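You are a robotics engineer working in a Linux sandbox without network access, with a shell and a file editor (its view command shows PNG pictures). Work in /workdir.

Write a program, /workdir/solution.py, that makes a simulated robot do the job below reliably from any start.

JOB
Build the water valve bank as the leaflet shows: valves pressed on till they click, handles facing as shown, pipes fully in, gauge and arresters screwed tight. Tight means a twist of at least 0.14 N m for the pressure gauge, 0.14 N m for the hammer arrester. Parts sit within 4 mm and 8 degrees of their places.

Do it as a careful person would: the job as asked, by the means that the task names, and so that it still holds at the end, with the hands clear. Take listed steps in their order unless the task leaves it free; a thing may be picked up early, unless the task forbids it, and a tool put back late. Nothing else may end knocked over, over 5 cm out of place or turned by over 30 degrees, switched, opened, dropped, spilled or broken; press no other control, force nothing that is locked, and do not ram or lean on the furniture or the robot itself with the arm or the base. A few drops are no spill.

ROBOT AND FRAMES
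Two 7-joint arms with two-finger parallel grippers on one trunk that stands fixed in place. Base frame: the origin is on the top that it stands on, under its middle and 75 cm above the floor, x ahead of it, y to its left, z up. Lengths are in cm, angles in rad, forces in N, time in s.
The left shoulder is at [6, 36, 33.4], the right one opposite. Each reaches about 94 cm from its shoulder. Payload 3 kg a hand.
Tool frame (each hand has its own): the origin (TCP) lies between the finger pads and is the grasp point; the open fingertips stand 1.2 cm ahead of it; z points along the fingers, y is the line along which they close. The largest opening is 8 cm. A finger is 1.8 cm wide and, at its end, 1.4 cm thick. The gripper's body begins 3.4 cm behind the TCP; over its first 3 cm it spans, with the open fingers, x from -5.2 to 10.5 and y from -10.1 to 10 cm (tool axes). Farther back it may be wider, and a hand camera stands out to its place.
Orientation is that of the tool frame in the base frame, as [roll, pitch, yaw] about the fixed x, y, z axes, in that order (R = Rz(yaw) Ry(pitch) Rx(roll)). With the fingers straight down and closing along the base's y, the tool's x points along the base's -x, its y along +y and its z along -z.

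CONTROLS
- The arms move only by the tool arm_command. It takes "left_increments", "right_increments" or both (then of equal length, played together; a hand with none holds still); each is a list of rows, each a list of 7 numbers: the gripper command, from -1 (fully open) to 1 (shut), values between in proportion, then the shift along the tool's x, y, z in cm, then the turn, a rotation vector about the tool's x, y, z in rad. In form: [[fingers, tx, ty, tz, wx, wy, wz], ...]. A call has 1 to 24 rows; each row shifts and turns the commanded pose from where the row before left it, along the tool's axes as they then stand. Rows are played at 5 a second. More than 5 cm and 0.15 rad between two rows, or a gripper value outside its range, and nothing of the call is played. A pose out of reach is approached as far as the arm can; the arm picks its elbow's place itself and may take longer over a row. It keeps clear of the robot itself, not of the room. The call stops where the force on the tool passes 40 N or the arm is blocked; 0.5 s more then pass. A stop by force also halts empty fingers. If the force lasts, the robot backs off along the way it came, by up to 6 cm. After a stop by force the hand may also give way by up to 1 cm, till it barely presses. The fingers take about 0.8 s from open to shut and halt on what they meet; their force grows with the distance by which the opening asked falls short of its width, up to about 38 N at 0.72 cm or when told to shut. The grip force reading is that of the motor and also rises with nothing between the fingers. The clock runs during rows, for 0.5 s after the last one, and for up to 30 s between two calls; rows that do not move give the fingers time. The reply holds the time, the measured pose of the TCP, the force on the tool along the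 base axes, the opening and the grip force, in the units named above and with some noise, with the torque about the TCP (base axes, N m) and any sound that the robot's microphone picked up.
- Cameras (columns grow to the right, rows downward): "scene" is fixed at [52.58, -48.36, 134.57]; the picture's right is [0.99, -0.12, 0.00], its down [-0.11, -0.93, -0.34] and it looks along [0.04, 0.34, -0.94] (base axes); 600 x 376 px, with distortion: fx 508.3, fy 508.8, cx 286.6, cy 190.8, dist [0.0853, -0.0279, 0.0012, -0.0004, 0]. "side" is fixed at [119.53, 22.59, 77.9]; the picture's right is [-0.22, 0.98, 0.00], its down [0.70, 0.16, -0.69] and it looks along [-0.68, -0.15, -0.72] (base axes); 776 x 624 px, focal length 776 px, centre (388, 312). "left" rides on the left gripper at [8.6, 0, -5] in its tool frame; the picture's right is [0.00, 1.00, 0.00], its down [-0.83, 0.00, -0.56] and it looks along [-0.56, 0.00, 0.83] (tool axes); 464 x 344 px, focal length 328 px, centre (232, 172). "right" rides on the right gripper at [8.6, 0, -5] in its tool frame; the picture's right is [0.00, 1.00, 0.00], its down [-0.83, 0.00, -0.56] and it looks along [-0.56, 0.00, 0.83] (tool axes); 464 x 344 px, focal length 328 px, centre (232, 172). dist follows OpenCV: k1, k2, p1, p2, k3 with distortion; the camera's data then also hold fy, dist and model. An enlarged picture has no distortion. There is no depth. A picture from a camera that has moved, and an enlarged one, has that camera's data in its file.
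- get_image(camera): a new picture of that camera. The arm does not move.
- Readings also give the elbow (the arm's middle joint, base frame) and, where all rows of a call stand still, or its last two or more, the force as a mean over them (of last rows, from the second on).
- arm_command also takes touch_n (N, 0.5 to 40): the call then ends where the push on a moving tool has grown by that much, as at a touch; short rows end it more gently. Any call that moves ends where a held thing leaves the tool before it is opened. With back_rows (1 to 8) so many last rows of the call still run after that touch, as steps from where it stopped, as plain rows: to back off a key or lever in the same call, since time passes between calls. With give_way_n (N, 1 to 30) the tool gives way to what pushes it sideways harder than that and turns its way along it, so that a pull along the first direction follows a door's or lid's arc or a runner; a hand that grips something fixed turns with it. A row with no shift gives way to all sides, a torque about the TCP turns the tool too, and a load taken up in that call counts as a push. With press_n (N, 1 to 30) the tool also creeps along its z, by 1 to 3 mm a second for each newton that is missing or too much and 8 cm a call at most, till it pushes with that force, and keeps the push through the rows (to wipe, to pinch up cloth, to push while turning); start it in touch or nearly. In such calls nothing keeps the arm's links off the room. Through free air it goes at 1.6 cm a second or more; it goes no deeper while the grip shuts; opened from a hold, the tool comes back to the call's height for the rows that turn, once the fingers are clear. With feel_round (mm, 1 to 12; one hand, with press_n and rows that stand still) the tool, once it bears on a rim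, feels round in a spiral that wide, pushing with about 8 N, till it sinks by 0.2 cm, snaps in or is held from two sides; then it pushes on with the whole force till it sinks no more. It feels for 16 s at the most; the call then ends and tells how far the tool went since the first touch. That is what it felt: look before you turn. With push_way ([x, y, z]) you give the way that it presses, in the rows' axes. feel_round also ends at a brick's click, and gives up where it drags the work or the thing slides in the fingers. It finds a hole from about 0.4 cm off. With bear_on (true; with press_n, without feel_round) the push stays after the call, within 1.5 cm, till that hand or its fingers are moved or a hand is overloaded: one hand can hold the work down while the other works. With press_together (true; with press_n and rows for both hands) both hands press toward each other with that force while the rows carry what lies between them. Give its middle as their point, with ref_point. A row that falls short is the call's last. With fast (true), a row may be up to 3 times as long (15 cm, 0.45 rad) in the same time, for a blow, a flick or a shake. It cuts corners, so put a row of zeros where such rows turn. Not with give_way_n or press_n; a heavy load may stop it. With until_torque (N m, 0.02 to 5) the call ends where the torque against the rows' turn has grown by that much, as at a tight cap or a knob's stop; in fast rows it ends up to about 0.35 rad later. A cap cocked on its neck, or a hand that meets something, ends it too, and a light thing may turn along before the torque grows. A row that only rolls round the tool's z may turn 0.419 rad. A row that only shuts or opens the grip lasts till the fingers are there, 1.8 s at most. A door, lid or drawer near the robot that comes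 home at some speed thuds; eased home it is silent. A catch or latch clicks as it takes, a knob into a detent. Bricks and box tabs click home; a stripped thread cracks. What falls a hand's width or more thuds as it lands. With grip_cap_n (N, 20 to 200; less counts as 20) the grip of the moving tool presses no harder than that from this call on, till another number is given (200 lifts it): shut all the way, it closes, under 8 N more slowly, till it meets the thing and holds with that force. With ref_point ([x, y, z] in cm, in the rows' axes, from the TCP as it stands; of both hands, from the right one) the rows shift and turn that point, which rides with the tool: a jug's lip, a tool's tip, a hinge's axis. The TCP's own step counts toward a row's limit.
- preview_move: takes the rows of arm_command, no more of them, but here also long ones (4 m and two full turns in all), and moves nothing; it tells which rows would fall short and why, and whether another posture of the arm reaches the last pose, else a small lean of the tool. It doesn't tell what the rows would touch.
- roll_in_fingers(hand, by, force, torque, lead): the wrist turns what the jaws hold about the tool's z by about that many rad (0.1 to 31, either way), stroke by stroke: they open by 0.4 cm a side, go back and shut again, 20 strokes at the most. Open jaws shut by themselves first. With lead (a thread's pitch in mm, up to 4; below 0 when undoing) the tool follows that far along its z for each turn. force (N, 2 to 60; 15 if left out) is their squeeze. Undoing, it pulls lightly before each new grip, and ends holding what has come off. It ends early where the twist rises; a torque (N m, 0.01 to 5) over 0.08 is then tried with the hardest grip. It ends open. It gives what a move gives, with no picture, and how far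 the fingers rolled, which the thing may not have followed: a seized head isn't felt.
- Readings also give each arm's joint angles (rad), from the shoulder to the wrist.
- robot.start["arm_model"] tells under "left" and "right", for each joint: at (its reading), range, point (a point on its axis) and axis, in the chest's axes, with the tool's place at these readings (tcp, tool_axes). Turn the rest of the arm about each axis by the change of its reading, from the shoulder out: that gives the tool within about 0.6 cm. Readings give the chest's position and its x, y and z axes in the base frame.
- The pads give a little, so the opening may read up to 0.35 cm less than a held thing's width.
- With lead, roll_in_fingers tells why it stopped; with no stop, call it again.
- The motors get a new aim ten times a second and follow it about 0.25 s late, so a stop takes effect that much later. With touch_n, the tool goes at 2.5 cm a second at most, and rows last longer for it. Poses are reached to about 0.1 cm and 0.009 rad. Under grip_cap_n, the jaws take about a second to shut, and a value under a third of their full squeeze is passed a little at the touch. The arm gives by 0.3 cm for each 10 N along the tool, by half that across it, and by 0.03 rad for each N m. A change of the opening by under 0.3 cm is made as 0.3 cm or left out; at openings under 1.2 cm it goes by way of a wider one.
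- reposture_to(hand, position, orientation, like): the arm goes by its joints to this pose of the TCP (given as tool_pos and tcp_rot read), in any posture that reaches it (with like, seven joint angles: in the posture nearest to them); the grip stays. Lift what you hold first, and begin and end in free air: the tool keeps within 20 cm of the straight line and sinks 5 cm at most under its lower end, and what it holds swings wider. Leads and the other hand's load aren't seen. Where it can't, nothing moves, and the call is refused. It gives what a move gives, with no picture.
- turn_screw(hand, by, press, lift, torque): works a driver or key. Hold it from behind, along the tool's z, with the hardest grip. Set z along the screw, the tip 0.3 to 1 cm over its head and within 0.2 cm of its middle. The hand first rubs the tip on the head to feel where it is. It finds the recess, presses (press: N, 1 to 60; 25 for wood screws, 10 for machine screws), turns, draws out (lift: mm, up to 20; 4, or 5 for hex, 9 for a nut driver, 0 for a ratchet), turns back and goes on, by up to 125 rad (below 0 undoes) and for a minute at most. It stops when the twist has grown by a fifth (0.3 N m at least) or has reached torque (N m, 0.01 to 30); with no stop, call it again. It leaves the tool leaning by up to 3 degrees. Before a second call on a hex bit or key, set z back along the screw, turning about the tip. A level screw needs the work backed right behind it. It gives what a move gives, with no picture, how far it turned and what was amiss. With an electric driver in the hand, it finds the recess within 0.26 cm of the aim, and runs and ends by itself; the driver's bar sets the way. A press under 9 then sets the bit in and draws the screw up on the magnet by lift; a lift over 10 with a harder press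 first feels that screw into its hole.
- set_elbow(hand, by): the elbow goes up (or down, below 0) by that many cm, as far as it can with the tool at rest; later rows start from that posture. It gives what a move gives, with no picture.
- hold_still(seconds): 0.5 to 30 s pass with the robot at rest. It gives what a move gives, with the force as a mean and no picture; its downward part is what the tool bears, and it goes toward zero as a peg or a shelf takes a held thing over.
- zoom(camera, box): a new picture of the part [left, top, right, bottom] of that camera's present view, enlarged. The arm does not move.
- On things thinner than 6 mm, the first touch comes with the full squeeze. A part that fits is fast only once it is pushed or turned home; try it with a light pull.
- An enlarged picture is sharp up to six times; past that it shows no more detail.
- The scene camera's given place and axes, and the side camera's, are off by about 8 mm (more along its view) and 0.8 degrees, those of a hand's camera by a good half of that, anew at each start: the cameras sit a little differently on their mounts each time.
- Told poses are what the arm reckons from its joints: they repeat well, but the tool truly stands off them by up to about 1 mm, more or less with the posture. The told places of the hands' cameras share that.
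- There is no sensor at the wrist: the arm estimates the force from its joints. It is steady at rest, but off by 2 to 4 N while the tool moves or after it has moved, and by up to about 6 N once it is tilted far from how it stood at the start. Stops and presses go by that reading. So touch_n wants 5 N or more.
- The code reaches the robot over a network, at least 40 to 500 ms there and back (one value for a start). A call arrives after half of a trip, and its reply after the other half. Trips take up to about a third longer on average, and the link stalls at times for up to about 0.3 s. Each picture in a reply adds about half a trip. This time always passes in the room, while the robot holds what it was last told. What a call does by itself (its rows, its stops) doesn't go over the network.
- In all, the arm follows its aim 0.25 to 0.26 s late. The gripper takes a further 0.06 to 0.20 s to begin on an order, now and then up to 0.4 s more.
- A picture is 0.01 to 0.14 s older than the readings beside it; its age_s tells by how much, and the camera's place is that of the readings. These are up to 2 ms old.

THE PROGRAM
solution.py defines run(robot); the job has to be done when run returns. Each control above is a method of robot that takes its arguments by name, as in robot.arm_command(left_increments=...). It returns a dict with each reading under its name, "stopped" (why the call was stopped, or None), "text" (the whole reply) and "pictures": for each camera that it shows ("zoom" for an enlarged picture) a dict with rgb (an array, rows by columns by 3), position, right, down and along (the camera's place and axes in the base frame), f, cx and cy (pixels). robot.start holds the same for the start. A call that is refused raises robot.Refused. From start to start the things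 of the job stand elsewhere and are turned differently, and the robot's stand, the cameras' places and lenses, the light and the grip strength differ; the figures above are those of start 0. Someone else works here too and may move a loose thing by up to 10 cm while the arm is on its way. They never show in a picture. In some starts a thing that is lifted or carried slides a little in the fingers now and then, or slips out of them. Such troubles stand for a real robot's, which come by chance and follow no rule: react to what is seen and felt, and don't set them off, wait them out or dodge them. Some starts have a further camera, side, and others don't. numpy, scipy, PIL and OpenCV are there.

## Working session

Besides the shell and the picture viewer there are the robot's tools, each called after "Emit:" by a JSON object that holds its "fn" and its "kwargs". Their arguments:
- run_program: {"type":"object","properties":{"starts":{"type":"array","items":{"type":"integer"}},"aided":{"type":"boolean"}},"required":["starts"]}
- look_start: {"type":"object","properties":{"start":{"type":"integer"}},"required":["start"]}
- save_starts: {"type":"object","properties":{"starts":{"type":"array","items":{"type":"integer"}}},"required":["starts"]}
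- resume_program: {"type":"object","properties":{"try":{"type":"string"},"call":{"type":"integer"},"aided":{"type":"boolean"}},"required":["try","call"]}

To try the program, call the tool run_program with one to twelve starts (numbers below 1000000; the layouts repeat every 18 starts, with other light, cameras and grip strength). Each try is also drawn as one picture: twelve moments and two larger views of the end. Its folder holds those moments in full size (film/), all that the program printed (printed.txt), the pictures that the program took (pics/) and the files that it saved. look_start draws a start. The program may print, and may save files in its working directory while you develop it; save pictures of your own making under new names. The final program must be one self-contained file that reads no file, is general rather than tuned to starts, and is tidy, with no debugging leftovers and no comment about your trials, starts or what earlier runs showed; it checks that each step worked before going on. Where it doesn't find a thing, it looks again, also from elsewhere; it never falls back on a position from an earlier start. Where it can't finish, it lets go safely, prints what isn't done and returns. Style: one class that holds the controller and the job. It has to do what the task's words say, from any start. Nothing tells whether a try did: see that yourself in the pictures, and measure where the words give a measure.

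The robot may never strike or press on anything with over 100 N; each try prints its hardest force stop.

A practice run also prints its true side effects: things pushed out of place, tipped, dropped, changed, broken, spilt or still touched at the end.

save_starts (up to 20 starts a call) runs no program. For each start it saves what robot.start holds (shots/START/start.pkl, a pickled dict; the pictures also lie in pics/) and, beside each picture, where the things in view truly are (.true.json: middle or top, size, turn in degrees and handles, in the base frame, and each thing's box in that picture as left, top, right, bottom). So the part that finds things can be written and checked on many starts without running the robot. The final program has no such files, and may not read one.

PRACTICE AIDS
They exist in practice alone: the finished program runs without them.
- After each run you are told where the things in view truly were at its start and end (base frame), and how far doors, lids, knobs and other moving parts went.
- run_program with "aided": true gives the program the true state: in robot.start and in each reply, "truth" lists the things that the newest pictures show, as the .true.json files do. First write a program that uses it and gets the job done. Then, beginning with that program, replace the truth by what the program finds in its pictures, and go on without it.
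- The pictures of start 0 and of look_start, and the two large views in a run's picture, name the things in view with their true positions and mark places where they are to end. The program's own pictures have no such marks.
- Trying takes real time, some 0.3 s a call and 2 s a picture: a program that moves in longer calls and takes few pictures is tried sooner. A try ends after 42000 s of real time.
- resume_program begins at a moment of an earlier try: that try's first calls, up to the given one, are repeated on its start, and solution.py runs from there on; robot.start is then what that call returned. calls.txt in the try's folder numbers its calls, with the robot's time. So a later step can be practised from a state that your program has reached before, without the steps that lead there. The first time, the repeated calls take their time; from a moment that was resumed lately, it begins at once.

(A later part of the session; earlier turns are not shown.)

```bash
cd /workdir && cat src/30_vision.py src/35_search.py
```

```text
# ---------------------------------------------------------------- pictures

TINTS = {BLUE: ((-168, -158, -135, -125), (0.23, 0.4)), RED: ((-14, -5, 12, 19), (0.18, 0.36)),
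         COPPER: ((13, 19, 29, 34), (0.25, 0.45)), BRASS: ((30, 35, 50, 58), (0.5, 0.68))}
TRUST = {BLUE: 1.0, RED: 1.0, WHITE: 0.8, DARK: 0.5, BRASS: 0.4, COPPER: 0.4}
SWELL = 0.04
WOOD_TINT = np.log([1.15, 1.0, 0.79])


def view_of(picture, mount, screens=()):
    """A picture with its camera.

    `mount` corrects the told place of the camera in all its pictures, `station` in this one alone.
    `screens` are bodies that may hide things.
    """
    rgb = np.asarray(picture["rgb"], np.float32) * mount.gain
    told = frame(picture["position"], axes_from(picture["along"], np.array(picture["right"], float)))
    return SimpleNamespace(rgb=rgb, size=np.array(rgb.shape[1::-1]), f=float(picture["f"]), told=told,
                           centre=np.array([picture["cx"], picture["cy"]]) - 0.5,
                           mount=mount, station=body([]), screens=list(screens))


def camera_pose(view):
    return view.told @ view.mount.pose @ view.station.pose


def project(view, points):
    local = apply(inverse(camera_pose(view)), points)
    return view.centre + view.f * local[..., :2] / np.maximum(local[..., 2:], 0.1)


def rays_of(view, pixels):
    """The camera's place, and the way from it through each pixel."""
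    pose, flat = camera_pose(view), (np.asarray(pixels, float) - view.centre) / view.f
    return pose[:3, 3], np.concatenate([flat, np.ones_like(flat[..., :1])], -1) @ pose[:3, :3].T


def in_picture(view, pixels, border=0):
    return ((pixels >= border) & (pixels <= view.size - 1 - border)).all(-1)


def sampled(image, pixels):
    where = np.asarray(pixels, np.float32)
    return cv2.remap(image, where[..., 0], where[..., 1], cv2.INTER_LINEAR, borderMode=cv2.BORDER_REPLICATE)


def scale_at(view, point):
    """Pixels per cm."""
    return view.f / max(apply(inverse(camera_pose(view)), point)[2], 1.0)


def ramp(value, low, high):
    return np.clip((value - low) / (high - low), 0, 1)


def likeness(rgb, tone):
    """How much each colour looks like the tone, from 0 to about 1."""
    r, g, b = rgb[..., 0], rgb[..., 1], rgb[..., 2]
    top, least = np.maximum(np.maximum(r, g), b), np.minimum(np.minimum(r, g), b)
    vivid = (top - least) / (top + 12)
    if tone == DARK:
        return ramp(top, 125, 85) * ramp(np.abs(r - b), 34, 20)
    if tone == WHITE:
        greenish = np.maximum(g - (r + b) / 2, 0)
        return ramp(vivid, 0.26, 0.15) * (0.45 * ramp(top, 80, 130) + 0.75 * ramp(least - 4 * greenish, 120, 200))
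    hue = np.degrees(np.arctan2(1.732 * (g - b), 2 * r - g - b))
    hues, vividness = TINTS[tone]
    if tone == BRASS:
        vivid = vivid + 0.03 * (hue - 37)
    return np.interp(hue, hues, (0, 1, 1, 0)).astype(np.float32) * ramp(vivid, *vividness) * ramp(top, 18, 42)


def cast(view, bodies, pixels):
    """Depth, body number and tone that each pixel would show."""
    eye, rays = rays_of(view, np.reshape(pixels, (-1, 2)))
    lengths = np.linalg.norm(rays, axis=1)
    axis = unit((rays / lengths[:, None]).mean(0))
    spread = math.acos(min((rays @ axis / lengths).min(), 1))
    depth = np.full(len(rays), np.inf)
    owner, tone = np.full(len(rays), -1), np.zeros(len(rays), int)
    for number, thing in enumerate(bodies):
        start, centre, ways = apply(inverse(thing.pose), eye), axis @ thing.pose[:3, :3], rays @ thing.pose[:3, :3]
        for piece in thing.shape:
            toward = piece.middle - start
            distance = math.sqrt(toward @ toward)
            cone = math.asin(piece.radius / distance) if distance > piece.radius else math.pi
            if cone + spread < math.pi and centre @ toward < distance * math.cos(cone + spread):
                continue
            near = np.flatnonzero(ways @ toward >= distance * math.cos(cone) * lengths)
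            slope = (piece.normals @ ways[near].T).astype(np.float32)
            slope[slope == 0] = 1e-9
            steps = (piece.offsets - piece.normals @ start).astype(np.float32)[:, None] / slope
            enter = np.where(slope < 0, steps, -np.inf).max(0)
            hit = (enter < np.where(slope > 0, steps, np.inf).min(0)) & (enter > 0) & (enter < depth[near])
            near = near[hit]
            depth[near], owner[near], tone[near] = enter[hit], number, piece.tone
    return depth, owner, tone


def pixel_grid(view, thing, count):
    """About that many pixels, spread over the thing's part of the picture."""
    corners = project(view, apply(thing.pose, corners_of(thing.shape)))
    low, high = np.maximum(corners.min(0) - 4, 1), np.minimum(corners.max(0) + 4, view.size - 2)
    if (high - low).min() < 6:
        return None
    stride = max(math.sqrt((high - low).prod() / count), 1.0)
    return np.stack(np.meshgrid(*(np.arange(a, b, stride) for a, b in zip(low, high))), -1)


def balance(views, board, others):
    """Colour gains that take the cast out of these views of the board; its sheen is left alone."""
    colours = []
    for view in views:
        if (grid := pixel_grid(view, board, 1500)) is not None:
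            colours.append(sampled(view.rgb, grid).reshape(-1, 3)[cast(view, [board, *others, *view.screens], grid)[1] == 0])
    if sum(map(len, colours)) < 100:
        return np.ones(3, np.float32)
    tint = np.log(np.median(np.vstack(colours), 0) + 1)
    tint = tint - tint[1] - WOOD_TINT
    tint -= 0.6 * (tint @ unit(WOOD_TINT)) * unit(WOOD_TINT)
    return np.exp(tint.mean() - tint).astype(np.float32)


Edges = namedtuple("Edges", "points normals inner outer")


def expected_edges(view, thing, others):
    """Points on the visible borders between the thing's tones, and along its outline."""
    grid = pixel_grid(view, thing, 9000 if len(thing.shape) > 10 else 1500)
    if grid is None:
        return None
    bodies = [thing, *others, *view.screens]

    def labels(pixels):
        depth, owner, tone = cast(view, bodies, pixels)
        return (owner * 16 + tone).reshape(pixels.shape[:-1]), depth.reshape(pixels.shape[:-1])

    label = labels(grid)[0]
    own = (label >= 0) & (label < 16)
    pairs = [(np.s_[:, :-1], np.s_[:, 1:]), (np.s_[:-1], np.s_[1:])]
    cuts = [(label[p] != label[q]) & (own[p] | own[q]) for p, q in pairs]
    a, b, first = (np.concatenate([source[pair[end]][cut] for pair, cut in zip(pairs, cuts)])
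                   for source, end in ((grid, 0), (grid, 1), (label, 0)))
    if len(a) < 8:
        return None
    for _ in range(5):
        half = (a + b) / 2
        same = (labels(half)[0] == first)[:, None]
        a, b = np.where(same, half, a), np.where(same, b, half)
    (label_a, label_b), (depth_a, depth_b) = labels(np.stack([a, b]))
    swap = depth_b < depth_a
    inner, outer = np.where(swap, label_b, label_a), np.where(swap, label_a, label_b)
    spots = (a + b) / 2
    circle = np.column_stack([np.cos(around(12)), np.sin(around(12))])
    nearby = labels(spots[:, None] + 1.3 * circle)[0]
    inside = nearby == inner[:, None]
    normals = -(inside @ circle)
    crossing = (outer >= 16) & (np.maximum(depth_a, depth_b) < np.minimum(depth_a, depth_b) + 0.05)
    keep = ((inner >= 0) & (inner < 16) & ~crossing & (outer % 16 != PLAIN) & (np.abs(inside.sum(1) - 6) <= 1)
            & (inside | (nearby == outer[:, None])).all(1) & (np.linalg.norm(normals, axis=1) > 3))
    if keep.sum() < 6:
        return None
    eye, rays = rays_of(view, spots[keep])
    points = apply(inverse(thing.pose), eye + rays * np.minimum(depth_a, depth_b)[keep, None])
    return Edges(points, normals[keep] / np.linalg.norm(normals[keep], axis=1)[:, None],
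                 inner[keep], np.where(outer[keep] < 0, NOTHING, outer[keep] % 16))


def strongest_changes(colours, offsets, span):
    """Where the colour changes most along each row, for surfaces that mirror and have no tone to go by."""
    change = np.linalg.norm(colours[:, 2:] - colours[:, :-2], axis=2) / (colours[:, 1:-1].mean(2) + 60)
    places, rows = offsets[2:-2], np.arange(len(colours))
    peaks = (change[:, 1:-1] >= np.maximum(change[:, 2:], change[:, :-2])) & (np.abs(places) <= span)
    best = np.argmax(np.minimum(change[:, 1:-1], 0.45) * peaks * np.exp(-0.7 * (places / span) ** 2), 1)
    before, peak, after = (change[rows, best + k] for k in range(3))
    between_pixels = np.clip((after - before) / (4 * peak - 2 * (before + after) + 1e-6), -0.5, 0.5)
    return places[best] + between_pixels, 0.7 * ramp(peak, 0.06, 0.24) * peaks[rows, best]


def measured_edges(view, thing, edges, span):
    """Where each expected edge is found along its normal, in pixels, and how clear it is."""
    spots = project(view, apply(thing.pose, edges.points))
    side = 3
    offsets = np.arange(-span - side - 1, span + side + 2)
    colours = sampled(view.rgb, spots[:, None] + offsets[:, None] * edges.normals[:, None])
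    leaning, trust = np.zeros(colours.shape[:2]), np.zeros(len(spots))
    for tone, worth in TRUST.items():
        for tones, sign in ((edges.inner, 1), (edges.outer, -1)):
            rows = (tones == tone) & (edges.inner != edges.outer)
            if rows.any():
                leaning[rows] += sign * worth * likeness(colours[rows], tone)
                trust[rows] += worth
    total = np.cumsum(leaning, 1)
    drop = (2 * total[:, side:-side] - total[:, :-2 * side] - total[:, 2 * side:]) / side
    places = offsets[side:-side] + 0.5
    best = np.argmax(drop * np.exp(-0.35 * (places / span) ** 2), 1)
    rows = np.arange(len(spots))
    clear = drop[rows, best] / np.maximum(trust, 0.1)
    window = colours[rows[:, None], best[:, None] + 1 + np.arange(2 * side)]
    contrast = window[:, 0] - window[:, -1]
    share = np.einsum("nkc,nc->nk", window - window[:, -1:], contrast) / ((contrast ** 2).sum(1)[:, None] + 1)
    found = places[best] + np.clip(np.clip(share, 0, 1).sum(1) - side, -1.5, 1.5)
    clear = ramp(clear, 0.25, 0.6)
    mirrors = (np.isin(edges.inner, (STEEL, BEVEL, BRASS, COPPER)) | (edges.outer == BEVEL)) & (clear < 0.3)
    if mirrors.any():
        found[mirrors], clear[mirrors] = strongest_changes(colours[mirrors], offsets, span)
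        trust[mirrors] = 0.3
    usable = in_picture(view, spots + found[:, None] * edges.normals, side)
    return found, np.minimum(trust, 1) * usable, clear


def slopes(view, thing, edges):
    """Pixel motion along the edge normals for a nudge of the thing and for a nudge of the camera."""
    relative = inverse(camera_pose(view)) @ thing.pose
    local = apply(relative, edges.points)
    along = np.column_stack([edges.normals, -(edges.normals * local[:, :2]).sum(1) / local[:, 2]])
    along *= view.f / local[:, 2:]
    in_thing = along @ relative[:3, :3]
    return np.hstack([in_thing, np.cross(edges.points, in_thing)]), -np.hstack([along, np.cross(local, along)])


def freedom(thing, shift, turn, axes=None, pivot=(0, 0, 0)):
    """Lets a fit move a body or camera from where it is: by about so much along and about the axes.

    The axes are the thing's own unless given; the turns are about the pivot, in its own frame.
    """
    to_axes = np.eye(3) if axes is None else axes[:3, :3].T @ thing.pose[:3, :3]
    motion = np.block([[to_axes, -to_axes @ np.cross(pivot, -np.eye(3))], [np.zeros((3, 3)), to_axes]])
    motion /= np.concatenate([np.broadcast_to(shift, 3), np.broadcast_to(turn, 3)])[:, None]
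    return thing, thing.pose.copy(), motion.T @ motion


def fit(thing, views, others, free, spans=(0.8, 0.4, 0.2, 0.12)):
    """Moves whatever is free till the thing's edges lie on those in the pictures.

    Edges are sought within each of the spans in turn. A last unknown takes up how much too fat or
    thin the light makes the thing look. Returns the share of the edges found in place.
    """
    slots = {id(item): np.s_[6 * k:6 * k + 6] for k, (item, _, _) in enumerate(free)}
    size, matched = 6 * len(free) + 1, 0.0
    for span in spans:
        sightings = [(view, edges) for view in views if (edges := expected_edges(view, thing, others))]
        if not sightings:
            return 0.0
        for _ in range(2):
            equations = []
            for view, edges in sightings:
                scale = scale_at(view, apply(thing.pose, edges.points.mean(0)))
                reach = int(np.clip(span * scale, 2, 40))
                found, trust, clear = measured_edges(view, thing, edges, reach)
                rows = np.zeros((len(found), size))
                rows[:, -1] = SWELL * scale + 0.3
                by_thing, by_camera = slopes(view, thing, edges)
                for item, slope in ((thing, by_thing), (view.mount, by_camera), (view.station, by_camera)):
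                    if id(item) in slots:
                        rows[:, slots[id(item)]] = slope
                noise = 0.4 + 0.012 * scale + 0.12 * reach
                weights = trust * clear * min(1.0, 25 / max(trust @ clear, 1))
                equations.append((rows / noise, found / noise, weights, trust, clear > 0.3,
                                  np.full(len(found), (1.0 + 0.05 * scale) / noise)))
            rows, misses, weights, trust, seen, limits = map(np.concatenate, zip(*equations))
            prior, pull = np.eye(size), np.zeros(size)
            for item, pose, information in free:
                back, slot = inverse(item.pose) @ pose, slots[id(item)]
                prior[slot, slot] = information
                pull[slot] = information @ np.concatenate([back[:3, 3], rotvec(back)])
            robust = weights
            for _ in range(5):
                step = np.linalg.solve(prior + (rows.T * robust) @ rows, pull + (rows.T * robust) @ misses)
                robust = weights / (1 + ((misses - rows @ step) / 1.5) ** 2)
            for item, _, _ in free:
                item.pose = nudged(item.pose, step[slots[id(item)]])
            matched = trust @ (seen & (np.abs(misses - rows @ step) < limits)) / max(trust.sum(), 50)
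        if matched < 0.25:
            break
    return matched


def pinned(thing, view, others, way):
    """The share found in place of those edges that would show a shift of the thing along the way."""
    if (edges := expected_edges(view, thing, others)) is None:
        return 0.0
    scale = scale_at(view, apply(thing.pose, edges.points.mean(0)))
    found, trust, clear = measured_edges(view, thing, edges, max(round(0.15 * scale), 3))
    trust *= ramp(np.abs(slopes(view, thing, edges)[0][:, :3] @ (way @ thing.pose[:3, :3])) / scale, 0.1, 0.25)
    return trust @ ((clear > 0.3) & (np.abs(found) < 1 + 0.08 * scale)) / max(trust.sum(), 5)


def tone_map(view, tone, blur):
    """Where the picture shows the tone; a bright bevel shows as a sharp change of colour."""
    if tone == BEVEL:
        contrast = cv2.morphologyEx(view.rgb, cv2.MORPH_GRADIENT, np.ones((3, 3)))
        return cv2.GaussianBlur(ramp(contrast.max(2) / (view.rgb.mean(2) + 60), 0.1, 0.35), (0, 0), blur)
    return cv2.GaussianBlur(likeness(view.rgb, tone), (0, 0), blur)


def key_pixels(view, key, spacing):
    """Pixels that show the key tone, about `spacing` apart."""
    peaks = cv2.dilate(tone_map(view, key, 0.7), np.ones((spacing, spacing)))[::spacing, ::spacing]
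    return np.argwhere(peaks > (0.65 if key == WHITE else 0.5))[:, ::-1] * float(spacing)


def on_level(view, pixels, heights):
    eye, rays = rays_of(view, pixels)
    return eye + rays * ((heights - eye[2]) / np.minimum(rays[:, 2], -1e-3))[:, None]


def guesses(view, kind, rest, pixels, blur, grounds=()):
    """Resting poses that put an anchor of the kind on one of the pixels, with their scores, best first.

    A pose scores where the faces it turns to the camera show their tones, and loses where the key
    tone goes on past its outline. Without grounds, things rest on the table.
    """
    points, normals, tones = kind.skin
    shuffled = np.random.default_rng(0).permutation(len(points))
    groups = [(tone, worth, shuffled[tones[shuffled] == tone][:90])
              for tone, worth in {**TRUST, BEVEL: 0.5}.items() if (tones == tone).sum() > 8]
    maps = {tone: tone_map(view, tone, blur) for tone, _, _ in groups}
    rim = shuffled[tones[shuffled] == rest.key]
    eye, total, found = camera_pose(view)[:3, 3], sum(worth for _, worth, _ in groups), []

    def shown(tone, places, weights):
        spots = project(view, places)
        values = np.where(in_picture(view, spots), sampled(maps[tone], spots), 0.3)
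        return (values * weights).sum(1) / (weights.sum(1) + 0.5)

    for anchor in rest.anchors:
        heights = np.full(len(pixels), apply(rest.pose, anchor)[2])
        heights += ground_under(grounds, on_level(view, pixels, heights + BOARD_TOP))
        spots = on_level(view, pixels, heights)
        toward = (eye - spots) / np.linalg.norm(eye - spots, axis=1)[:, None]
        for angle in around(rest.headings):
            axes = rot(angle * Z) @ rest.pose[:3, :3]
            offsets, ways = (points - anchor) @ axes.T, normals @ axes.T
            score = np.zeros(len(spots))
            for tone, worth, chosen in groups:
                chosen = chosen[(ways[chosen] @ toward.T).max(1) > 0.2]
                if len(chosen):
                    score += worth / total * shown(tone, spots[:, None] + offsets[chosen],
                                                   np.maximum(toward @ ways[chosen].T, 0))
            edge = rim[np.abs(ways[rim] @ toward.T).min(1) < 0.4][:40]
            if len(edge):
                score -= 0.6 * shown(rest.key, spots[:, None] + offsets[edge] + 0.6 * ways[edge],
                                     np.abs(toward @ ways[edge].T) < 0.4)
            found += [(score[k], frame(spots[k] - axes @ anchor, axes), pixels[k])
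                      for k in np.argsort(-score)[:25 + 600 // rest.headings] if score[k] > 0.1]
    return sorted(found, key=lambda guess: -guess[0])


def ground_under(grounds, points, inset=0.0):
    """Height of the table or the grounds, which are the board and the manifold's plate, below each point."""
    heights = np.zeros(len(points))
    for ground, top in zip(grounds, (BOARD_TOP, PLATE_TOP)):
        slab, local = ground.shape[0], apply(inverse(ground.pose), points) * (1, 1, 0)
        heights[outside(slab, local + slab.middle[2] * Z) < -inset] = top
    return heights


def level_freedom(thing):
    return freedom(thing, (3, 3, 0.001), (1e-4, 1e-4, 0.1))


def part_freedom(thing, shift, turn, axes, pivot):
    """Like `freedom`, but a round part keeps its spin, which no picture shows."""
    _, pose, information = freedom(thing, shift, turn, axes, pivot)
    information[5, 5] += 0 if thing.kind.handle else 1e6
    return thing, pose, information


def copy_of(thing, turn=0.0):
    return body(thing.shape, thing.pose @ turned(turn * Z), kind=thing.kind)


def middle_of(thing):
    return apply(thing.pose, thing.kind.middle)


def upright(thing):
    return abs(thing.pose[2, 2]) > 0.99


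def headroom(thing, grounds):
    """How far the part is above the ground; negative if it would be sunk into it."""
    points = apply(thing.pose, thing.kind.skin.points[::2])
    return (points[:, 2] - ground_under(grounds, points, 0.4)).min()


def settle(thing, views, grounds, others, spans=(0.8, 0.4, 0.2, 0.12), height=0.25):
    """Fits a resting part to the views. A standing one is put right on the ground."""
    middle = thing.kind.middle
    if not upright(thing):
        free = part_freedom(thing, (1.5, 1.5, height), (0.25, 0.25, 0.4), np.eye(4), middle)
        return fit(thing, views, others, [free], spans) * (abs(thing.pose[2, 2]) < 0.75)
    for stage in (spans[:1], spans[1:]) if spans[1:] else (spans,):
        level = ground_under(grounds, middle_of(thing)[None])[0]
        thing.pose = raised(thing.pose, level + middle[2] - middle_of(thing)[2])
        match = fit(thing, views, others, [part_freedom(thing, (1.5, 1.5, 0.01), (0.002, 0.002, 0.4), np.eye(4), middle)], stage)
        if match < 0.25:
            break
    return match


def bed(thing, views, grounds, others):
    """Lays a part that lies all but flat right on the ground, if the views allow; pictures tell depth badly."""
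    levels = ground_under(grounds, apply(thing.pose, thing.kind.core), 0.2)
    middle = middle_of(thing) * (1, 1, 0) + (levels[0] + thing.kind.girth) * Z
    if abs(thing.pose[2, 2]) < 0.12 and np.ptp(levels) == 0 and abs(middle[2] - middle_of(thing)[2]) < 0.6:
        flat = copy_of(thing)
        flat.pose = frame(middle, axes_from(thing.pose[:3, 2] * (1, 1, 0), thing.pose[:3, 0])) @ frame(-thing.kind.middle)
        level = frame(axes=axes_from(flat.pose[:3, 2], Z))
        free = part_freedom(flat, (0.04, 0.5, 0.5), (0.1, 0.01, 0.2), level, thing.kind.middle)
        if fit(flat, views, others, [free], (0.3, 0.2, 0.12)) > thing.match - 0.08:
            thing.pose = flat.pose


def agreement(thing, views, others):
    """The area on which the views bear out the part's key tone, less that on which they don't."""
    total, key = 0.0, thing.kind.rests[0].key
    for view in views:
        if (grid := pixel_grid(view, thing, 700)) is not None:
            _, owner, tone = cast(view, [thing, *others, *view.screens], grid)
            shown = likeness(sampled(view.rgb, grid), key).ravel()[(owner == 0) & (tone == key)]
            total += (2 * shown - 1).sum() * ((grid[1, 1, 0] - grid[0, 0, 0]) / scale_at(view, middle_of(thing))) ** 2
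    return total


def in_sight(view, thing, others):
    """The share of the part's length that the view shows."""
    spots = project(view, apply(thing.pose, thing.kind.core))
    return (in_picture(view, spots, 6) & (cast(view, [thing, *others, *view.screens], spots)[1] == 0)).mean()


def overlaps(thing, others):
    return clearance(apply(thing.pose, thing.kind.core), others, 0.3) < 0.2


def unexplained(view, key, pixels, known, margin):
    """Which of the pixels lie clear of the screens and of the key tone on known things."""
    halo = margin * np.array([(0, 0), (1, 0), (-1, 0), (0, 1), (0, -1)])
    _, owner, tone = cast(view, view.screens + known, pixels[:, None] + halo)
    return ~((tone == key) | (tone == COPPER) & (key == BRASS) | ((tone == PLAIN) & (owner < len(view.screens)))).reshape(-1, 5).any(1)


def hints_in(view, kind, rest, grounds, known, tries=5):
    """Likely parts of the kind, resting that way, that the view shows besides the known things."""
    scale = min(scale_at(view, on_level(view, view.size[None] / 2, np.zeros(1))[0]), 25)
    pixels = key_pixels(view, rest.key, max(2, round(0.45 * scale)))
    spots = apply(inverse(grounds[0].pose), on_level(view, pixels, np.full(len(pixels), 2.0)))
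    pixels = pixels[(np.abs(spots[:, :2] - (0, 8)) < (60, 32)).all(1)]
    if len(pixels):
        pixels = pixels[unexplained(view, rest.key, pixels, known, 0.35 * scale)]
    tried, found = [], []
    for _, pose, pixel in guesses(view, kind, rest, pixels, max(0.7, 0.15 * scale), grounds) if len(pixels) else ():
        ends, thing = apply(pose, [kind.middle, rest.anchors[0]]), body(kind.shape, pose, kind=kind)
        if len(tried) == tries + len(found):
            break
        if (any(np.abs(ends - other).max() < 1.3 and abs(pose[:3, 2] @ axis) > 0.9 for other, axis in tried)
                or cast(view, found, pixel)[1][0] >= 0 or clearance(apply(pose, kind.core), known, 0) < -0.4
                or in_sight(view, thing, known) < 0.45):
            continue
        tried.append((ends, pose[:3, 2]))
        thing.match = settle(thing, [view], grounds, known + found)
        if thing.match > 0.5 and not overlaps(thing, known + found):
            found.append(thing)
    return found


def confirmed(thing, views, grounds, others):
    """A copy of the part fitted to all views that show it; one view alone counts for less."""
    views = [view for view in views if in_sight(view, thing, others) > 0.45]
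    height = 0.5 if len(views) > 1 else 0.25
    best = copy_of(thing)
    best.match = settle(best, views, grounds, others, height=height)
    if thing.kind.handle and best.match > 0.4:
        def merit(other):
            return agreement(other, views, others) + 4 * min(headroom(other, grounds) + 0.3, 0)

        rolled = max((copy_of(best, roll) for roll in around(20)), key=merit)
        if gap(rolled.pose, best.pose)[1] > 0.1:
            rolled.match = settle(rolled, views, grounds, others, height=height)
            best = max(best, rolled, key=lambda other: merit(other) + 5 * other.match)
    bed(best, views, grounds, others)
    best.match -= 0.12 * (len(views) < 2) + 0.4 * max(-0.4 - headroom(best, grounds), 0)
    return best


def new_parts(views, kinds, usual, grounds, known):
    """Parts that the views agree on besides the known things, resting in their usual ways or not."""
    found, doubtful = [], []

    def weigh(hints, enough):
        for hint in sorted(hints, key=lambda thing: -thing.match):
            if hint.match > 0.45 and not overlaps(hint, found):
                thing = confirmed(hint, views, grounds, known + found)
                if not overlaps(thing, known + found):
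                    (found if thing.match > enough else doubtful).append(thing)

    for view, kind in itertools.product(views, kinds):
        for rest in kind.rests[::-1]:
            if rest.usual == usual:
                weigh(hints_in(view, kind, rest, grounds, known + found), 0.76)
    weigh(list(doubtful), 0.6)
    return sorted(found, key=lambda thing: -thing.match)


def manifold_in(view):
    """The manifold's pose as the view shows it, or None."""
    scale = scale_at(view, on_level(view, view.size[None] / 2, np.zeros(1))[0])
    pixels = key_pixels(view, RED, max(2, round(0.5 * scale)))[:6000]
    if not len(pixels):
        return None
    for _, pose, _ in guesses(view, MANIFOLD, MANIFOLD.rests[0], pixels, max(1.5, 0.4 * scale))[:3]:
        bank = body(MANIFOLD.shape, pose)
        match = fit(bank, [view], [], [level_freedom(bank), freedom(view.station, 0.9, 0.015)], (2, 1, 0.5))
        view.station.pose = np.eye(4)
        if match > 0.55:
            return bank.pose
    return None


def leaflet_in(view, board):
    """The leaflet, sought behind the board as the outline with the whitest inside; and how clear it is."""
    along, up = np.linspace(-20, 20, 21), np.linspace(1, 30, 16)
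    rim = [(x, height, 0, way) for x in along for height, way in ((0, 1), (31, -1))]
    rim = np.array(rim + [(side * 21.3, height, -side, 0) for height in up for side in (-1, 1)])
    sheet = np.array([X, (0, 0.5, 0.866)])
    white = cv2.GaussianBlur(likeness(view.rgb, WHITE), (0, 0), 1.0)
    best = (0.0, None)
    for angle, y in itertools.product(np.arange(-0.6, 0.6, 0.03), np.arange(18, 36, 0.6)):
        poses = np.array([board.pose @ frame((x, y, 0), rot(angle * Z)) for x in np.arange(-16, 16, 0.8)])
        inner, outer = (project(view, apply(poses, (rim[:, :2] + step * rim[:, 2:]) @ sheet)) for step in (0.6, -0.6))
        seen = in_picture(view, inner) & in_picture(view, outer)
        contrast = np.clip(sampled(white, inner) - sampled(white, outer), -0.1, 0.4) * np.minimum(sampled(white, inner), 1)
        scores = (contrast * seen).sum(1) / (seen.sum(1) + 15)
        best = max(best, (scores.max(), poses[scores.argmax()]), key=lambda guess: guess[0])
    return best
```

```bash
cd /workdir && cat src/40_arm.py src/50_control.py
```

```text
# ---------------------------------------------------------------- the robot's own shape and joints

HANDS = ("left", "right")
OTHER = dict(zip(HANDS, HANDS[::-1]))
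FINGER = [loft((1.2, (-.9, .9), (0, 1.3)), (-1.0, (-.95, .95), (0, 1.45))),
          loft((-1.0, (-.95, .95), (0, 1.45)), (-2.5, (-1.05, 1.05), (0, 2.6)), (-3.6, (-1.05, 1.05), (0, 2.6)))]
PALM = [loft((-3.5, (-2, 2), (-10.1, 10.1)), (-8, (-3.2, 3.2), (-10.4, 10.4)), (-11, (-3.2, 3.2), (-10.4, 10.4))),
        block(PLAIN, (-5.2, -2), (-1.7, 1.7), (-8.7, -5))]
CAMERA_HOUSING = [loft((-4.6, (7.6, 10.5), (-1.6, 1.6)), (-9, (7, 11.4), (-2, 2))),
                  block(PLAIN, (2, 10), (-2, 2), (-11, -7.5))]
FINGER_POINTS = skin(FINGER, 0.5).points
PALM_POINTS = skin(PALM + CAMERA_HOUSING, 1.3).points
CAMERA = frame((8.6, 0, -5), axes_from((-0.56, 0, 0.83), Y))
MAST = rod(PLAIN, 0, 90, 6.5, at=(-1, -2.5, 0))


def finger_poses(width):
    return frame(width / 2 * Y), turned(math.pi * Z) @ frame(width / 2 * Y)


def hand_bodies(tool, width, housing=True):
    return ([body(FINGER, tool @ pose) for pose in finger_poses(width)]
            + [body(PALM + CAMERA_HOUSING if housing else PALM, tool)])


def finger_points(width):
    return np.vstack([apply(pose, FINGER_POINTS) for pose in finger_poses(width)])


def hand_rooms(tools, widths, obstacles, enough):
    """Clearance of a hand at each of these poses, if it has any; the palm is given a wider berth than the fingers."""
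    tools, sides = np.array(tools), np.sign(finger_points(1)[:, 1:2]) * Y
    fingers = finger_points(0) + np.reshape(widths, (-1, 1, 1)) / 2 * sides
    rooms = distances(apply(tools, fingers), obstacles, enough).min(1)
    free = rooms > -0.3
    rooms[free] = np.minimum(rooms[free], distances(apply(tools[free], PALM_POINTS), obstacles, enough + 0.4).min(1) - 0.4)
    return rooms


def hand_room(tools, width, obstacles, enough):
    return hand_rooms(tools, width, obstacles, enough).min()


def grasp_rooms(tools, openings, obstacles):
    """Clearance of a hand that comes in along its fingers to each of these poses, and then lifts."""
    rooms = hand_rooms(tools, openings, obstacles, 0.7)
    for step, size in ((backed, 2), (backed, 5), (backed, 16), (raised, 3), (raised, 7)):
        if (free := rooms > -0.3).any():
            rooms[free] = np.minimum(rooms[free], hand_rooms(step(tools[free], size), openings[free], obstacles, 0.7))
    return rooms


def looking_at(target, distance, side, lean):
    """The tool pose that shows the target from that distance, with the camera toward the given side."""
    axes = axes_from(-Z, heading(side)) @ rot(lean * Y)
    camera = frame(axes=axes) @ CAMERA
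    return frame(target - distance * camera[:3, 2] - camera[:3, 3], axes)


def arm_chain(model, chest):
    """Joint lines, tool pose and link shapes, all as they stand at the model's readings."""
    points, axes = apply(chest, model["point"]), np.array([unit(a) for a in model["axis"]]) @ chest[:3, :3].T
    across, _, along = np.array(model["tool_axes"])
    tool = chest @ frame(model["tcp"], axes_from(along, across))
    shoulder, upper, elbow, wrist = points[1:5]
    back = unit(axes[4] * (axes[4] @ (elbow - wrist)))
    side = axes[5] * np.sign(axes[0, 2])  # the arms are mirror images, and their forearms bulge inward
    links = {0: [capsule(7.5, shoulder - 7 * axes[1], shoulder + 7 * axes[1])],
             1: [capsule(6.5, 0.3 * shoulder + 0.7 * upper, upper)],
             2: [capsule(6.5, elbow - 6 * axes[3], elbow + 6 * axes[3])],
             4: [capsule(6.5, wrist + 36 * back, wrist + 21 * back),
                 capsule(5, wrist + 21 * back, wrist + 17 * back + 7.5 * side, wrist + 8.5 * side, wrist + 4 * side)],
             5: [capsule(5.5, wrist, *apply(tool, [-25 * Z, -15 * Z]))]}
    cross = np.array([np.cross(axis, -np.eye(3)) for axis in axes])
    low, high = np.array(model["range"]).T
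    return SimpleNamespace(at=np.array(model["at"]), low=low, high=high, points=points, axes=axes, cross=cross,
                           tool=tool, links=links, skins={k: skin(shape, 3.0).points for k, shape in links.items() if k},
                           pedestal=rod(PLAIN, 0, shoulder[2] + 5, 9, at=shoulder * (1, 1, 0)))


def link_motions(arm, postures):
    """How each link has moved from where it stood at the model's readings, for a stack of postures."""
    angles = (np.atleast_2d(postures) - arm.at)[..., None, None]
    turns = np.eye(3) + np.sin(angles) * arm.cross + (1 - np.cos(angles)) * (arm.cross @ arm.cross)
    motions = np.tile(np.eye(4), turns.shape[:2] + (1, 1))
    motions[..., :3, :3] = turns
    motions[..., :3, 3] = arm.points - np.einsum("nkij,kj->nki", turns, arm.points)
    for k in range(1, 7):
        motions[:, k] = motions[:, k - 1] @ motions[:, k]
    return motions


def tool_poses(arm, postures):
    return link_motions(arm, postures)[:, -1] @ arm.tool


def strain(arm, postures):
    """Per joint: grows near the ends of the ranges and as the elbow or the wrist swing aside."""
    share = (2 * postures - arm.low - arm.high) / (arm.high - arm.low)
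    return 2 * share ** 10 + np.array([0, 0, 0.25, 0, 0.05, 0, 0]) * postures ** 2


def reaching(arm, goal, seeds, ease=0.0):
    """The postures, found from the seeds, that put the tool at the goal; `ease` relaxes them."""
    postures = np.array(seeds, float, ndmin=2)
    low, high = arm.low + 0.1, arm.high - 0.1
    for step in range(45 if ease else 12):
        motions = link_motions(arm, postures)
        tool, turns = motions[:, -1] @ arm.tool, motions[..., :3, :3]
        axes = np.einsum("nkij,kj->nki", turns, arm.axes)
        levers = tool[:, None, :3, 3] - motions[..., :3, 3] - np.einsum("nkij,kj->nki", turns, arm.points)
        effect = np.concatenate([np.cross(axes, levers) / 40, axes], 2)
        miss = np.hstack([(goal[:3, 3] - tool[:, :3, 3]) / 40,
                          rotvec(goal[:3, :3] @ tool[:, :3, :3].transpose(0, 2, 1))])
        wish = (strain(arm, postures - 0.01) - strain(arm, postures + 0.01)) / 0.02
        wish = np.clip(wish * ease * (step < 35), -0.15, 0.15)
        rest = miss - np.einsum("nk,nkc->nc", wish, effect)
        normal = effect.transpose(0, 2, 1) @ effect + 1e-4 * np.eye(6)
        change = wish + (effect @ np.linalg.solve(normal, rest[..., None]))[..., 0]
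        change *= 0.5 / np.maximum(np.abs(change).max(1, keepdims=True), 0.5)
        postures = np.clip(postures + change, low, high)
    return postures[np.abs(miss).max(1) < 2e-3]


def rows_between(start, end, fingers, stride):
    distance, angle = gap(start, end)
    count = max(1, math.ceil(max(distance / stride, angle / 0.13)))
    poses = [between(start, end, k / count) for k in range(count + 1)]
    steps = [inverse(a) @ b for a, b in zip(poses, poses[1:])]
    return [[fingers, *step[:3, 3].tolist(), *rotvec(step).tolist()] for step in steps]


# ---------------------------------------------------------------- the controller and the job

SEED_SPREAD = np.random.default_rng(0).normal(size=(32, 7)) * (1.0, 0.3, 0.4, 0.4, 0.8, 0.5, 1.6)
PARKING = {hand: frame((36, side * 66, 40), axes_from(-Z, heading(-side * 2.2))) for hand, side in zip(HANDS, (1, -1))}

# A station: the x and y looked at, the distance, the side that the camera is on, and the tool's lean.
CALIBRATION_STATIONS = [(0, 0, 27, -QUARTER, 0), (-9, 0, 25, math.pi, 0.35), (8, 0, 27, QUARTER, 0),
                        (9, 0, 22, -2.4, 0), (-6, 0, 22, -0.8, 0), (0, 0, 30, 2.4, 0)]
SURVEY_STATIONS = [
    {"right": [(-24, 5, 37, -QUARTER, 0), (-10, 8, 35, -2.4, 0)],
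     "left": [(28, 2, 33, math.pi, 0), (28, 1, 33, 1.9, 0), (-31, -2, 35, 0, 0), (-28, 4, 35, 2.4, 0.25)]},
    {"right": [(-33, 2, 30, -0.8, 0), (-10, 12, 30, -QUARTER, 0.2), (-8, -9, 32, -QUARTER, 0)],
     "left": [(34, 8, 30, 2.6, 0), (5, 0, 36, math.pi, 0.3), (-33, -7, 28, -0.8, 0.25), (-31, 12, 28, 0, 0.25)]},
    {"right": [(-15, -8, 34, math.pi, 0.2), (5, -5, 34, -2.2, 0.2)],
     "left": [(40, 15, 36, math.pi, 0), (10, 12, 32, -QUARTER, 0.2), (25, -5, 32, 2.6, 0.2), (-42, 2, 34, 0, 0)]}]
# Where hands may meet: a spot above the board and an extra height. Where a part may be put down.
MEETING_SPOTS = [((x, y, 0), height) for height in (0, 4, 9) for x, y in ((-24, 2), (-17, -1), (-30, 0))]
FREE_SPOTS = [*itertools.product((-36, -32.6, -29, -25.8, -22), (-2.7, 5.2, 12)), *((x, 13) for x in range(-16, 38, 4))]


class ValveBankJob:
    """Steps that fail raise RuntimeError; `mount` catches it, makes things safe and tries again."""

    def __init__(self, robot):
        self.robot = robot
        self.reading = dict(robot.start)
        chest = frame(robot.start["chest position"], np.array(robot.start["chest axes"]).T)
        self.arms = {hand: arm_chain(robot.start["arm_model"][hand], chest) for hand in HANDS}
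        self.fingers = {hand: -1.0 for hand in HANDS}
        self.held = {}
        self.mounts = {camera: body([], gain=np.ones(3, np.float32), aligned=False) for camera in robot.start["pictures"]}
        self.fixed_cameras = {name: picture for name, picture in robot.start["pictures"].items() if name not in HANDS}
        self.table, self.stand = body(TABLE), body([MAST] + [arm.pedestal for arm in self.arms.values()])
        self.bank, self.board, self.rack, self.leaflet = body([]), body([]), body([]), body([])
        self.unseen, self.grounds = body(UNSEEN_TABLE), (self.board, self.bank)
        self.loose, self.mounted = [], []
        self.parked = {hand: [] for hand in HANDS}  # each arm's links as they stand while it waits
        self.snags = []  # plans to take a part that came to nothing

    # ------------------------------------------------------------ readings and moves

    def call(self, control, **arguments):
        try:
            reply = getattr(self.robot, control)(**arguments)
        except self.robot.Refused as refusal:
            raise RuntimeError(f"{control} was refused ({refusal})") from None
        self.reading.update(reply)
        for hand, hold in self.held.items():
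            hold.part.pose = self.tool(hand) @ hold.grip
        return reply

    def tool(self, hand):
        axes = Rotation.from_euler("xyz", self.reading[hand + "_tcp_rot"]).as_matrix()
        return frame(self.reading[hand + "_tool_pos"], axes)

    def joints(self, hand):
        return np.array(self.reading[hand + "_joint angles"])

    def width(self, hand):
        return self.reading[hand + "_width"]

    def play(self, hand, rows, **options):
        for first in range(0, len(rows), 24):
            reply = self.call("arm_command", **{hand + "_increments": rows[first:first + 24]}, **options)
            if reply["stopped"]:
                break
        return reply

    def stay(self, hand, count, **options):
        return self.play(hand, [[self.fingers[hand]] + [0.0] * 6] * count, **options)

    def open_to(self, hand, width):
        self.fingers[hand] = 1 - width / 4
        self.stay(hand, 1)

    def slide(self, hand, goal, stride=3.0, **options):
        """A straight move that may end early; returns why it did."""
        return self.play(hand, rows_between(self.tool(hand), goal, self.fingers[hand], stride), **options)["stopped"]

    def move(self, hand, goal, stride=3.0, **options):
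        """A straight move that has to arrive; a second go takes up what the arm had given under a load."""
        for _ in range(2):
            stopped = self.slide(hand, goal, stride, **options)
            distance, angle = gap(self.tool(hand), goal)
            if stopped or distance < 0.25 or np.linalg.norm(self.reading[hand + "_force"]) > 8:
                break
        if distance > 0.6 or angle > 0.05:
            raise RuntimeError(f"the {hand} hand did not arrive ({stopped or 'it fell short'})")

    # ------------------------------------------------------------ planning clear of things

    def link_bodies(self, hand, posture):
        motions = link_motions(self.arms[hand], posture)[0]
        return [body(shape, motions[k]) for k, shape in self.arms[hand].links.items()]

    def arm_bodies(self, hand, posture, width):
        return self.link_bodies(hand, posture) + hand_bodies(tool_poses(self.arms[hand], posture)[0], width)

    def things(self, *left_out):
        return [self.table, self.stand, self.rack, self.unseen] + self.scenery(*left_out)

    def scenery(self, *left_out):
        return without([self.bank, self.board, self.leaflet] + self.loose + self.mounted, *left_out)

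    def obstacles(self, hand):
        other = OTHER[hand]
        load = [self.held[other].part] if other in self.held else []
        return self.things() + self.arm_bodies(other, self.joints(other), self.width(other)) + load

    def link_points(self, hand, postures):
        arm = self.arms[hand]
        motions = link_motions(arm, postures)
        return np.vstack([apply(motions[:, k], points).reshape(-1, 3) for k, points in arm.skins.items()])

    def posture_for(self, hand, poses, obstacles):
        """The easiest posture at the first pose from which straight moves lead through the others.

        Returns it with its cost, or None.
        """
        arm, obstacles = self.arms[hand], obstacles + self.parked[OTHER[hand]]
        found = reaching(arm, poses[-1], np.vstack([self.joints(hand), (arm.low + arm.high) / 2 + SEED_SPREAD]), 0.6)
        costs = strain(arm, found).sum(1) + 0.03 * np.abs(found - self.joints(hand)).max(1)
        for k in sorted(np.unique(costs.round(1), return_index=True)[1], key=costs.__getitem__):
            chain = [found[k:k + 1]]
            for pose in poses[-2::-1]:
                chain.append(reaching(arm, pose, chain[-1]) if len(chain[-1]) else chain[-1])
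            if costs[k] < 2 and len(chain[-1]) and clearance(self.link_points(hand, np.vstack(chain)), obstacles, 2) > 1.5:
                return chain[-1][0], strain(arm, np.vstack(chain)).sum(1).max()
        return None

    def route(self, hand, end):
        """Postures from the present one to `end`, with free joint moves between them.

        Where it can, the way leads high enough to clear even parts that stand where none are known.
        """
        arm, start, obstacles = self.arms[hand], self.joints(hand), self.obstacles(hand)
        cushion = [body(UNSEEN_PARTS, self.board.pose)] if self.board.shape else []
        carried = [PALM_POINTS, finger_points(self.width(hand))[::3]]
        if hand in self.held:
            carried.append(apply(self.held[hand].grip, self.held[hand].part.kind.skin.points[::3]))
        carried, known = np.vstack(carried), {}

        def room(a, b):
            key = (a.tobytes(), b.tobytes())
            if key not in known:
                steps = np.linspace(a, b, 1 + math.ceil(np.abs(b - a) @ (20, 20, 12, 14, 6, 6, 4)))
                points = np.vstack([self.link_points(hand, steps), *apply(tool_poses(arm, steps), carried)])
                known[key] = clearance(points, obstacles, 2.5), clearance(points, cushion, 1.0)
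            return known[key]

        def lifted(posture):
            pose = tool_poses(arm, posture)[0]
            inward = unit((arm.points[0] - pose[:3, 3]) * (1, 1, 0)) * (np.linalg.norm(pose[:2, 3] - arm.points[0, :2]) > 65)
            return [posture] + [above for height in (7, 15, 25)
                                for above in reaching(arm, frame(height * (Z + 0.3 * inward)) @ pose, posture)]

        def length(way):
            return sum(1 + np.abs(b - a).max() for a, b in zip(way, way[1:]) if a is not b)

        routes = sorted(([start, a, b, end] for a, b in itertools.product(lifted(start), lifted(end))), key=length)
        middles = np.clip((start + end) / 2 + 0.4 * SEED_SPREAD - (0, 0.3, 0, 0, 0, 0, 0), arm.low + 0.15, arm.high - 0.15)
        routes += [[start, a, middle, b, end] for middle in middles for _, a, b, _ in routes[len(routes) // 2::4]]
        needed = min(room(start, start)[0], room(end, end)[0]) - 0.4
        for cushioned, way in itertools.product((True, False), routes):
            legs = list(zip(way, way[1:]))
            if (not cushioned or all(room(*leg)[1] > 0.5 for leg in legs[1:-1])) and all(room(*leg)[0] > needed for leg in legs):
                return [start] + [b for a, b in legs if a is not b]
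        raise RuntimeError(f"no free way for the {hand} arm")

    def swing(self, hand, start, end, pose=None):
        """A move by the joints, split where it would curve too far; rows stand in if it is refused."""
        poses = tool_poses(self.arms[hand], np.linspace(start, end, 9))
        path = poses[:, :3, 3]
        curve = np.linalg.norm(path - np.linspace(path[0], path[-1], 9), axis=1).max()
        if curve > 14 or path[:, 2].min() < min(path[0, 2], path[-1, 2]) - 3:
            self.swing(hand, start, (start + end) / 2)
            self.swing(hand, (start + end) / 2, end, pose)
            return
        pose = poses[-1] if pose is None else pose
        try:
            stopped = self.call("reposture_to", hand=hand, position=pose[:3, 3].tolist(), like=end.tolist(),
                                orientation=Rotation.from_matrix(pose[:3, :3]).as_euler("xyz").tolist())["stopped"]
        except RuntimeError:
            chain = [self.tool(hand), *poses[1:-1], pose]
            rows = [row for a, b in zip(chain, chain[1:]) for row in rows_between(a, b, self.fingers[hand], 4.0)]
            stopped = self.play(hand, rows)["stopped"]
        if stopped or gap(self.tool(hand), pose)[0] > 1.5:
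            raise RuntimeError(f"the {hand} arm did not get through ({stopped or 'out of reach'})")

    def travel(self, hand, *poses):
        """Goes through free air to the first pose, in a posture that also suits the others."""
        plan = self.posture_for(hand, poses, self.obstacles(hand))
        if plan is None:
            raise RuntimeError(f"the {hand} arm cannot reach there")
        way = self.route(hand, plan[0])
        for start, end in zip(way, way[1:]):
            self.swing(hand, start, end, poses[0] if end is way[-1] else None)

    def park(self, hand):
        if gap(self.tool(hand), PARKING[hand])[0] > 2:
            self.travel(hand, PARKING[hand])
            self.parked[hand] = self.link_bodies(hand, self.joints(hand))
```

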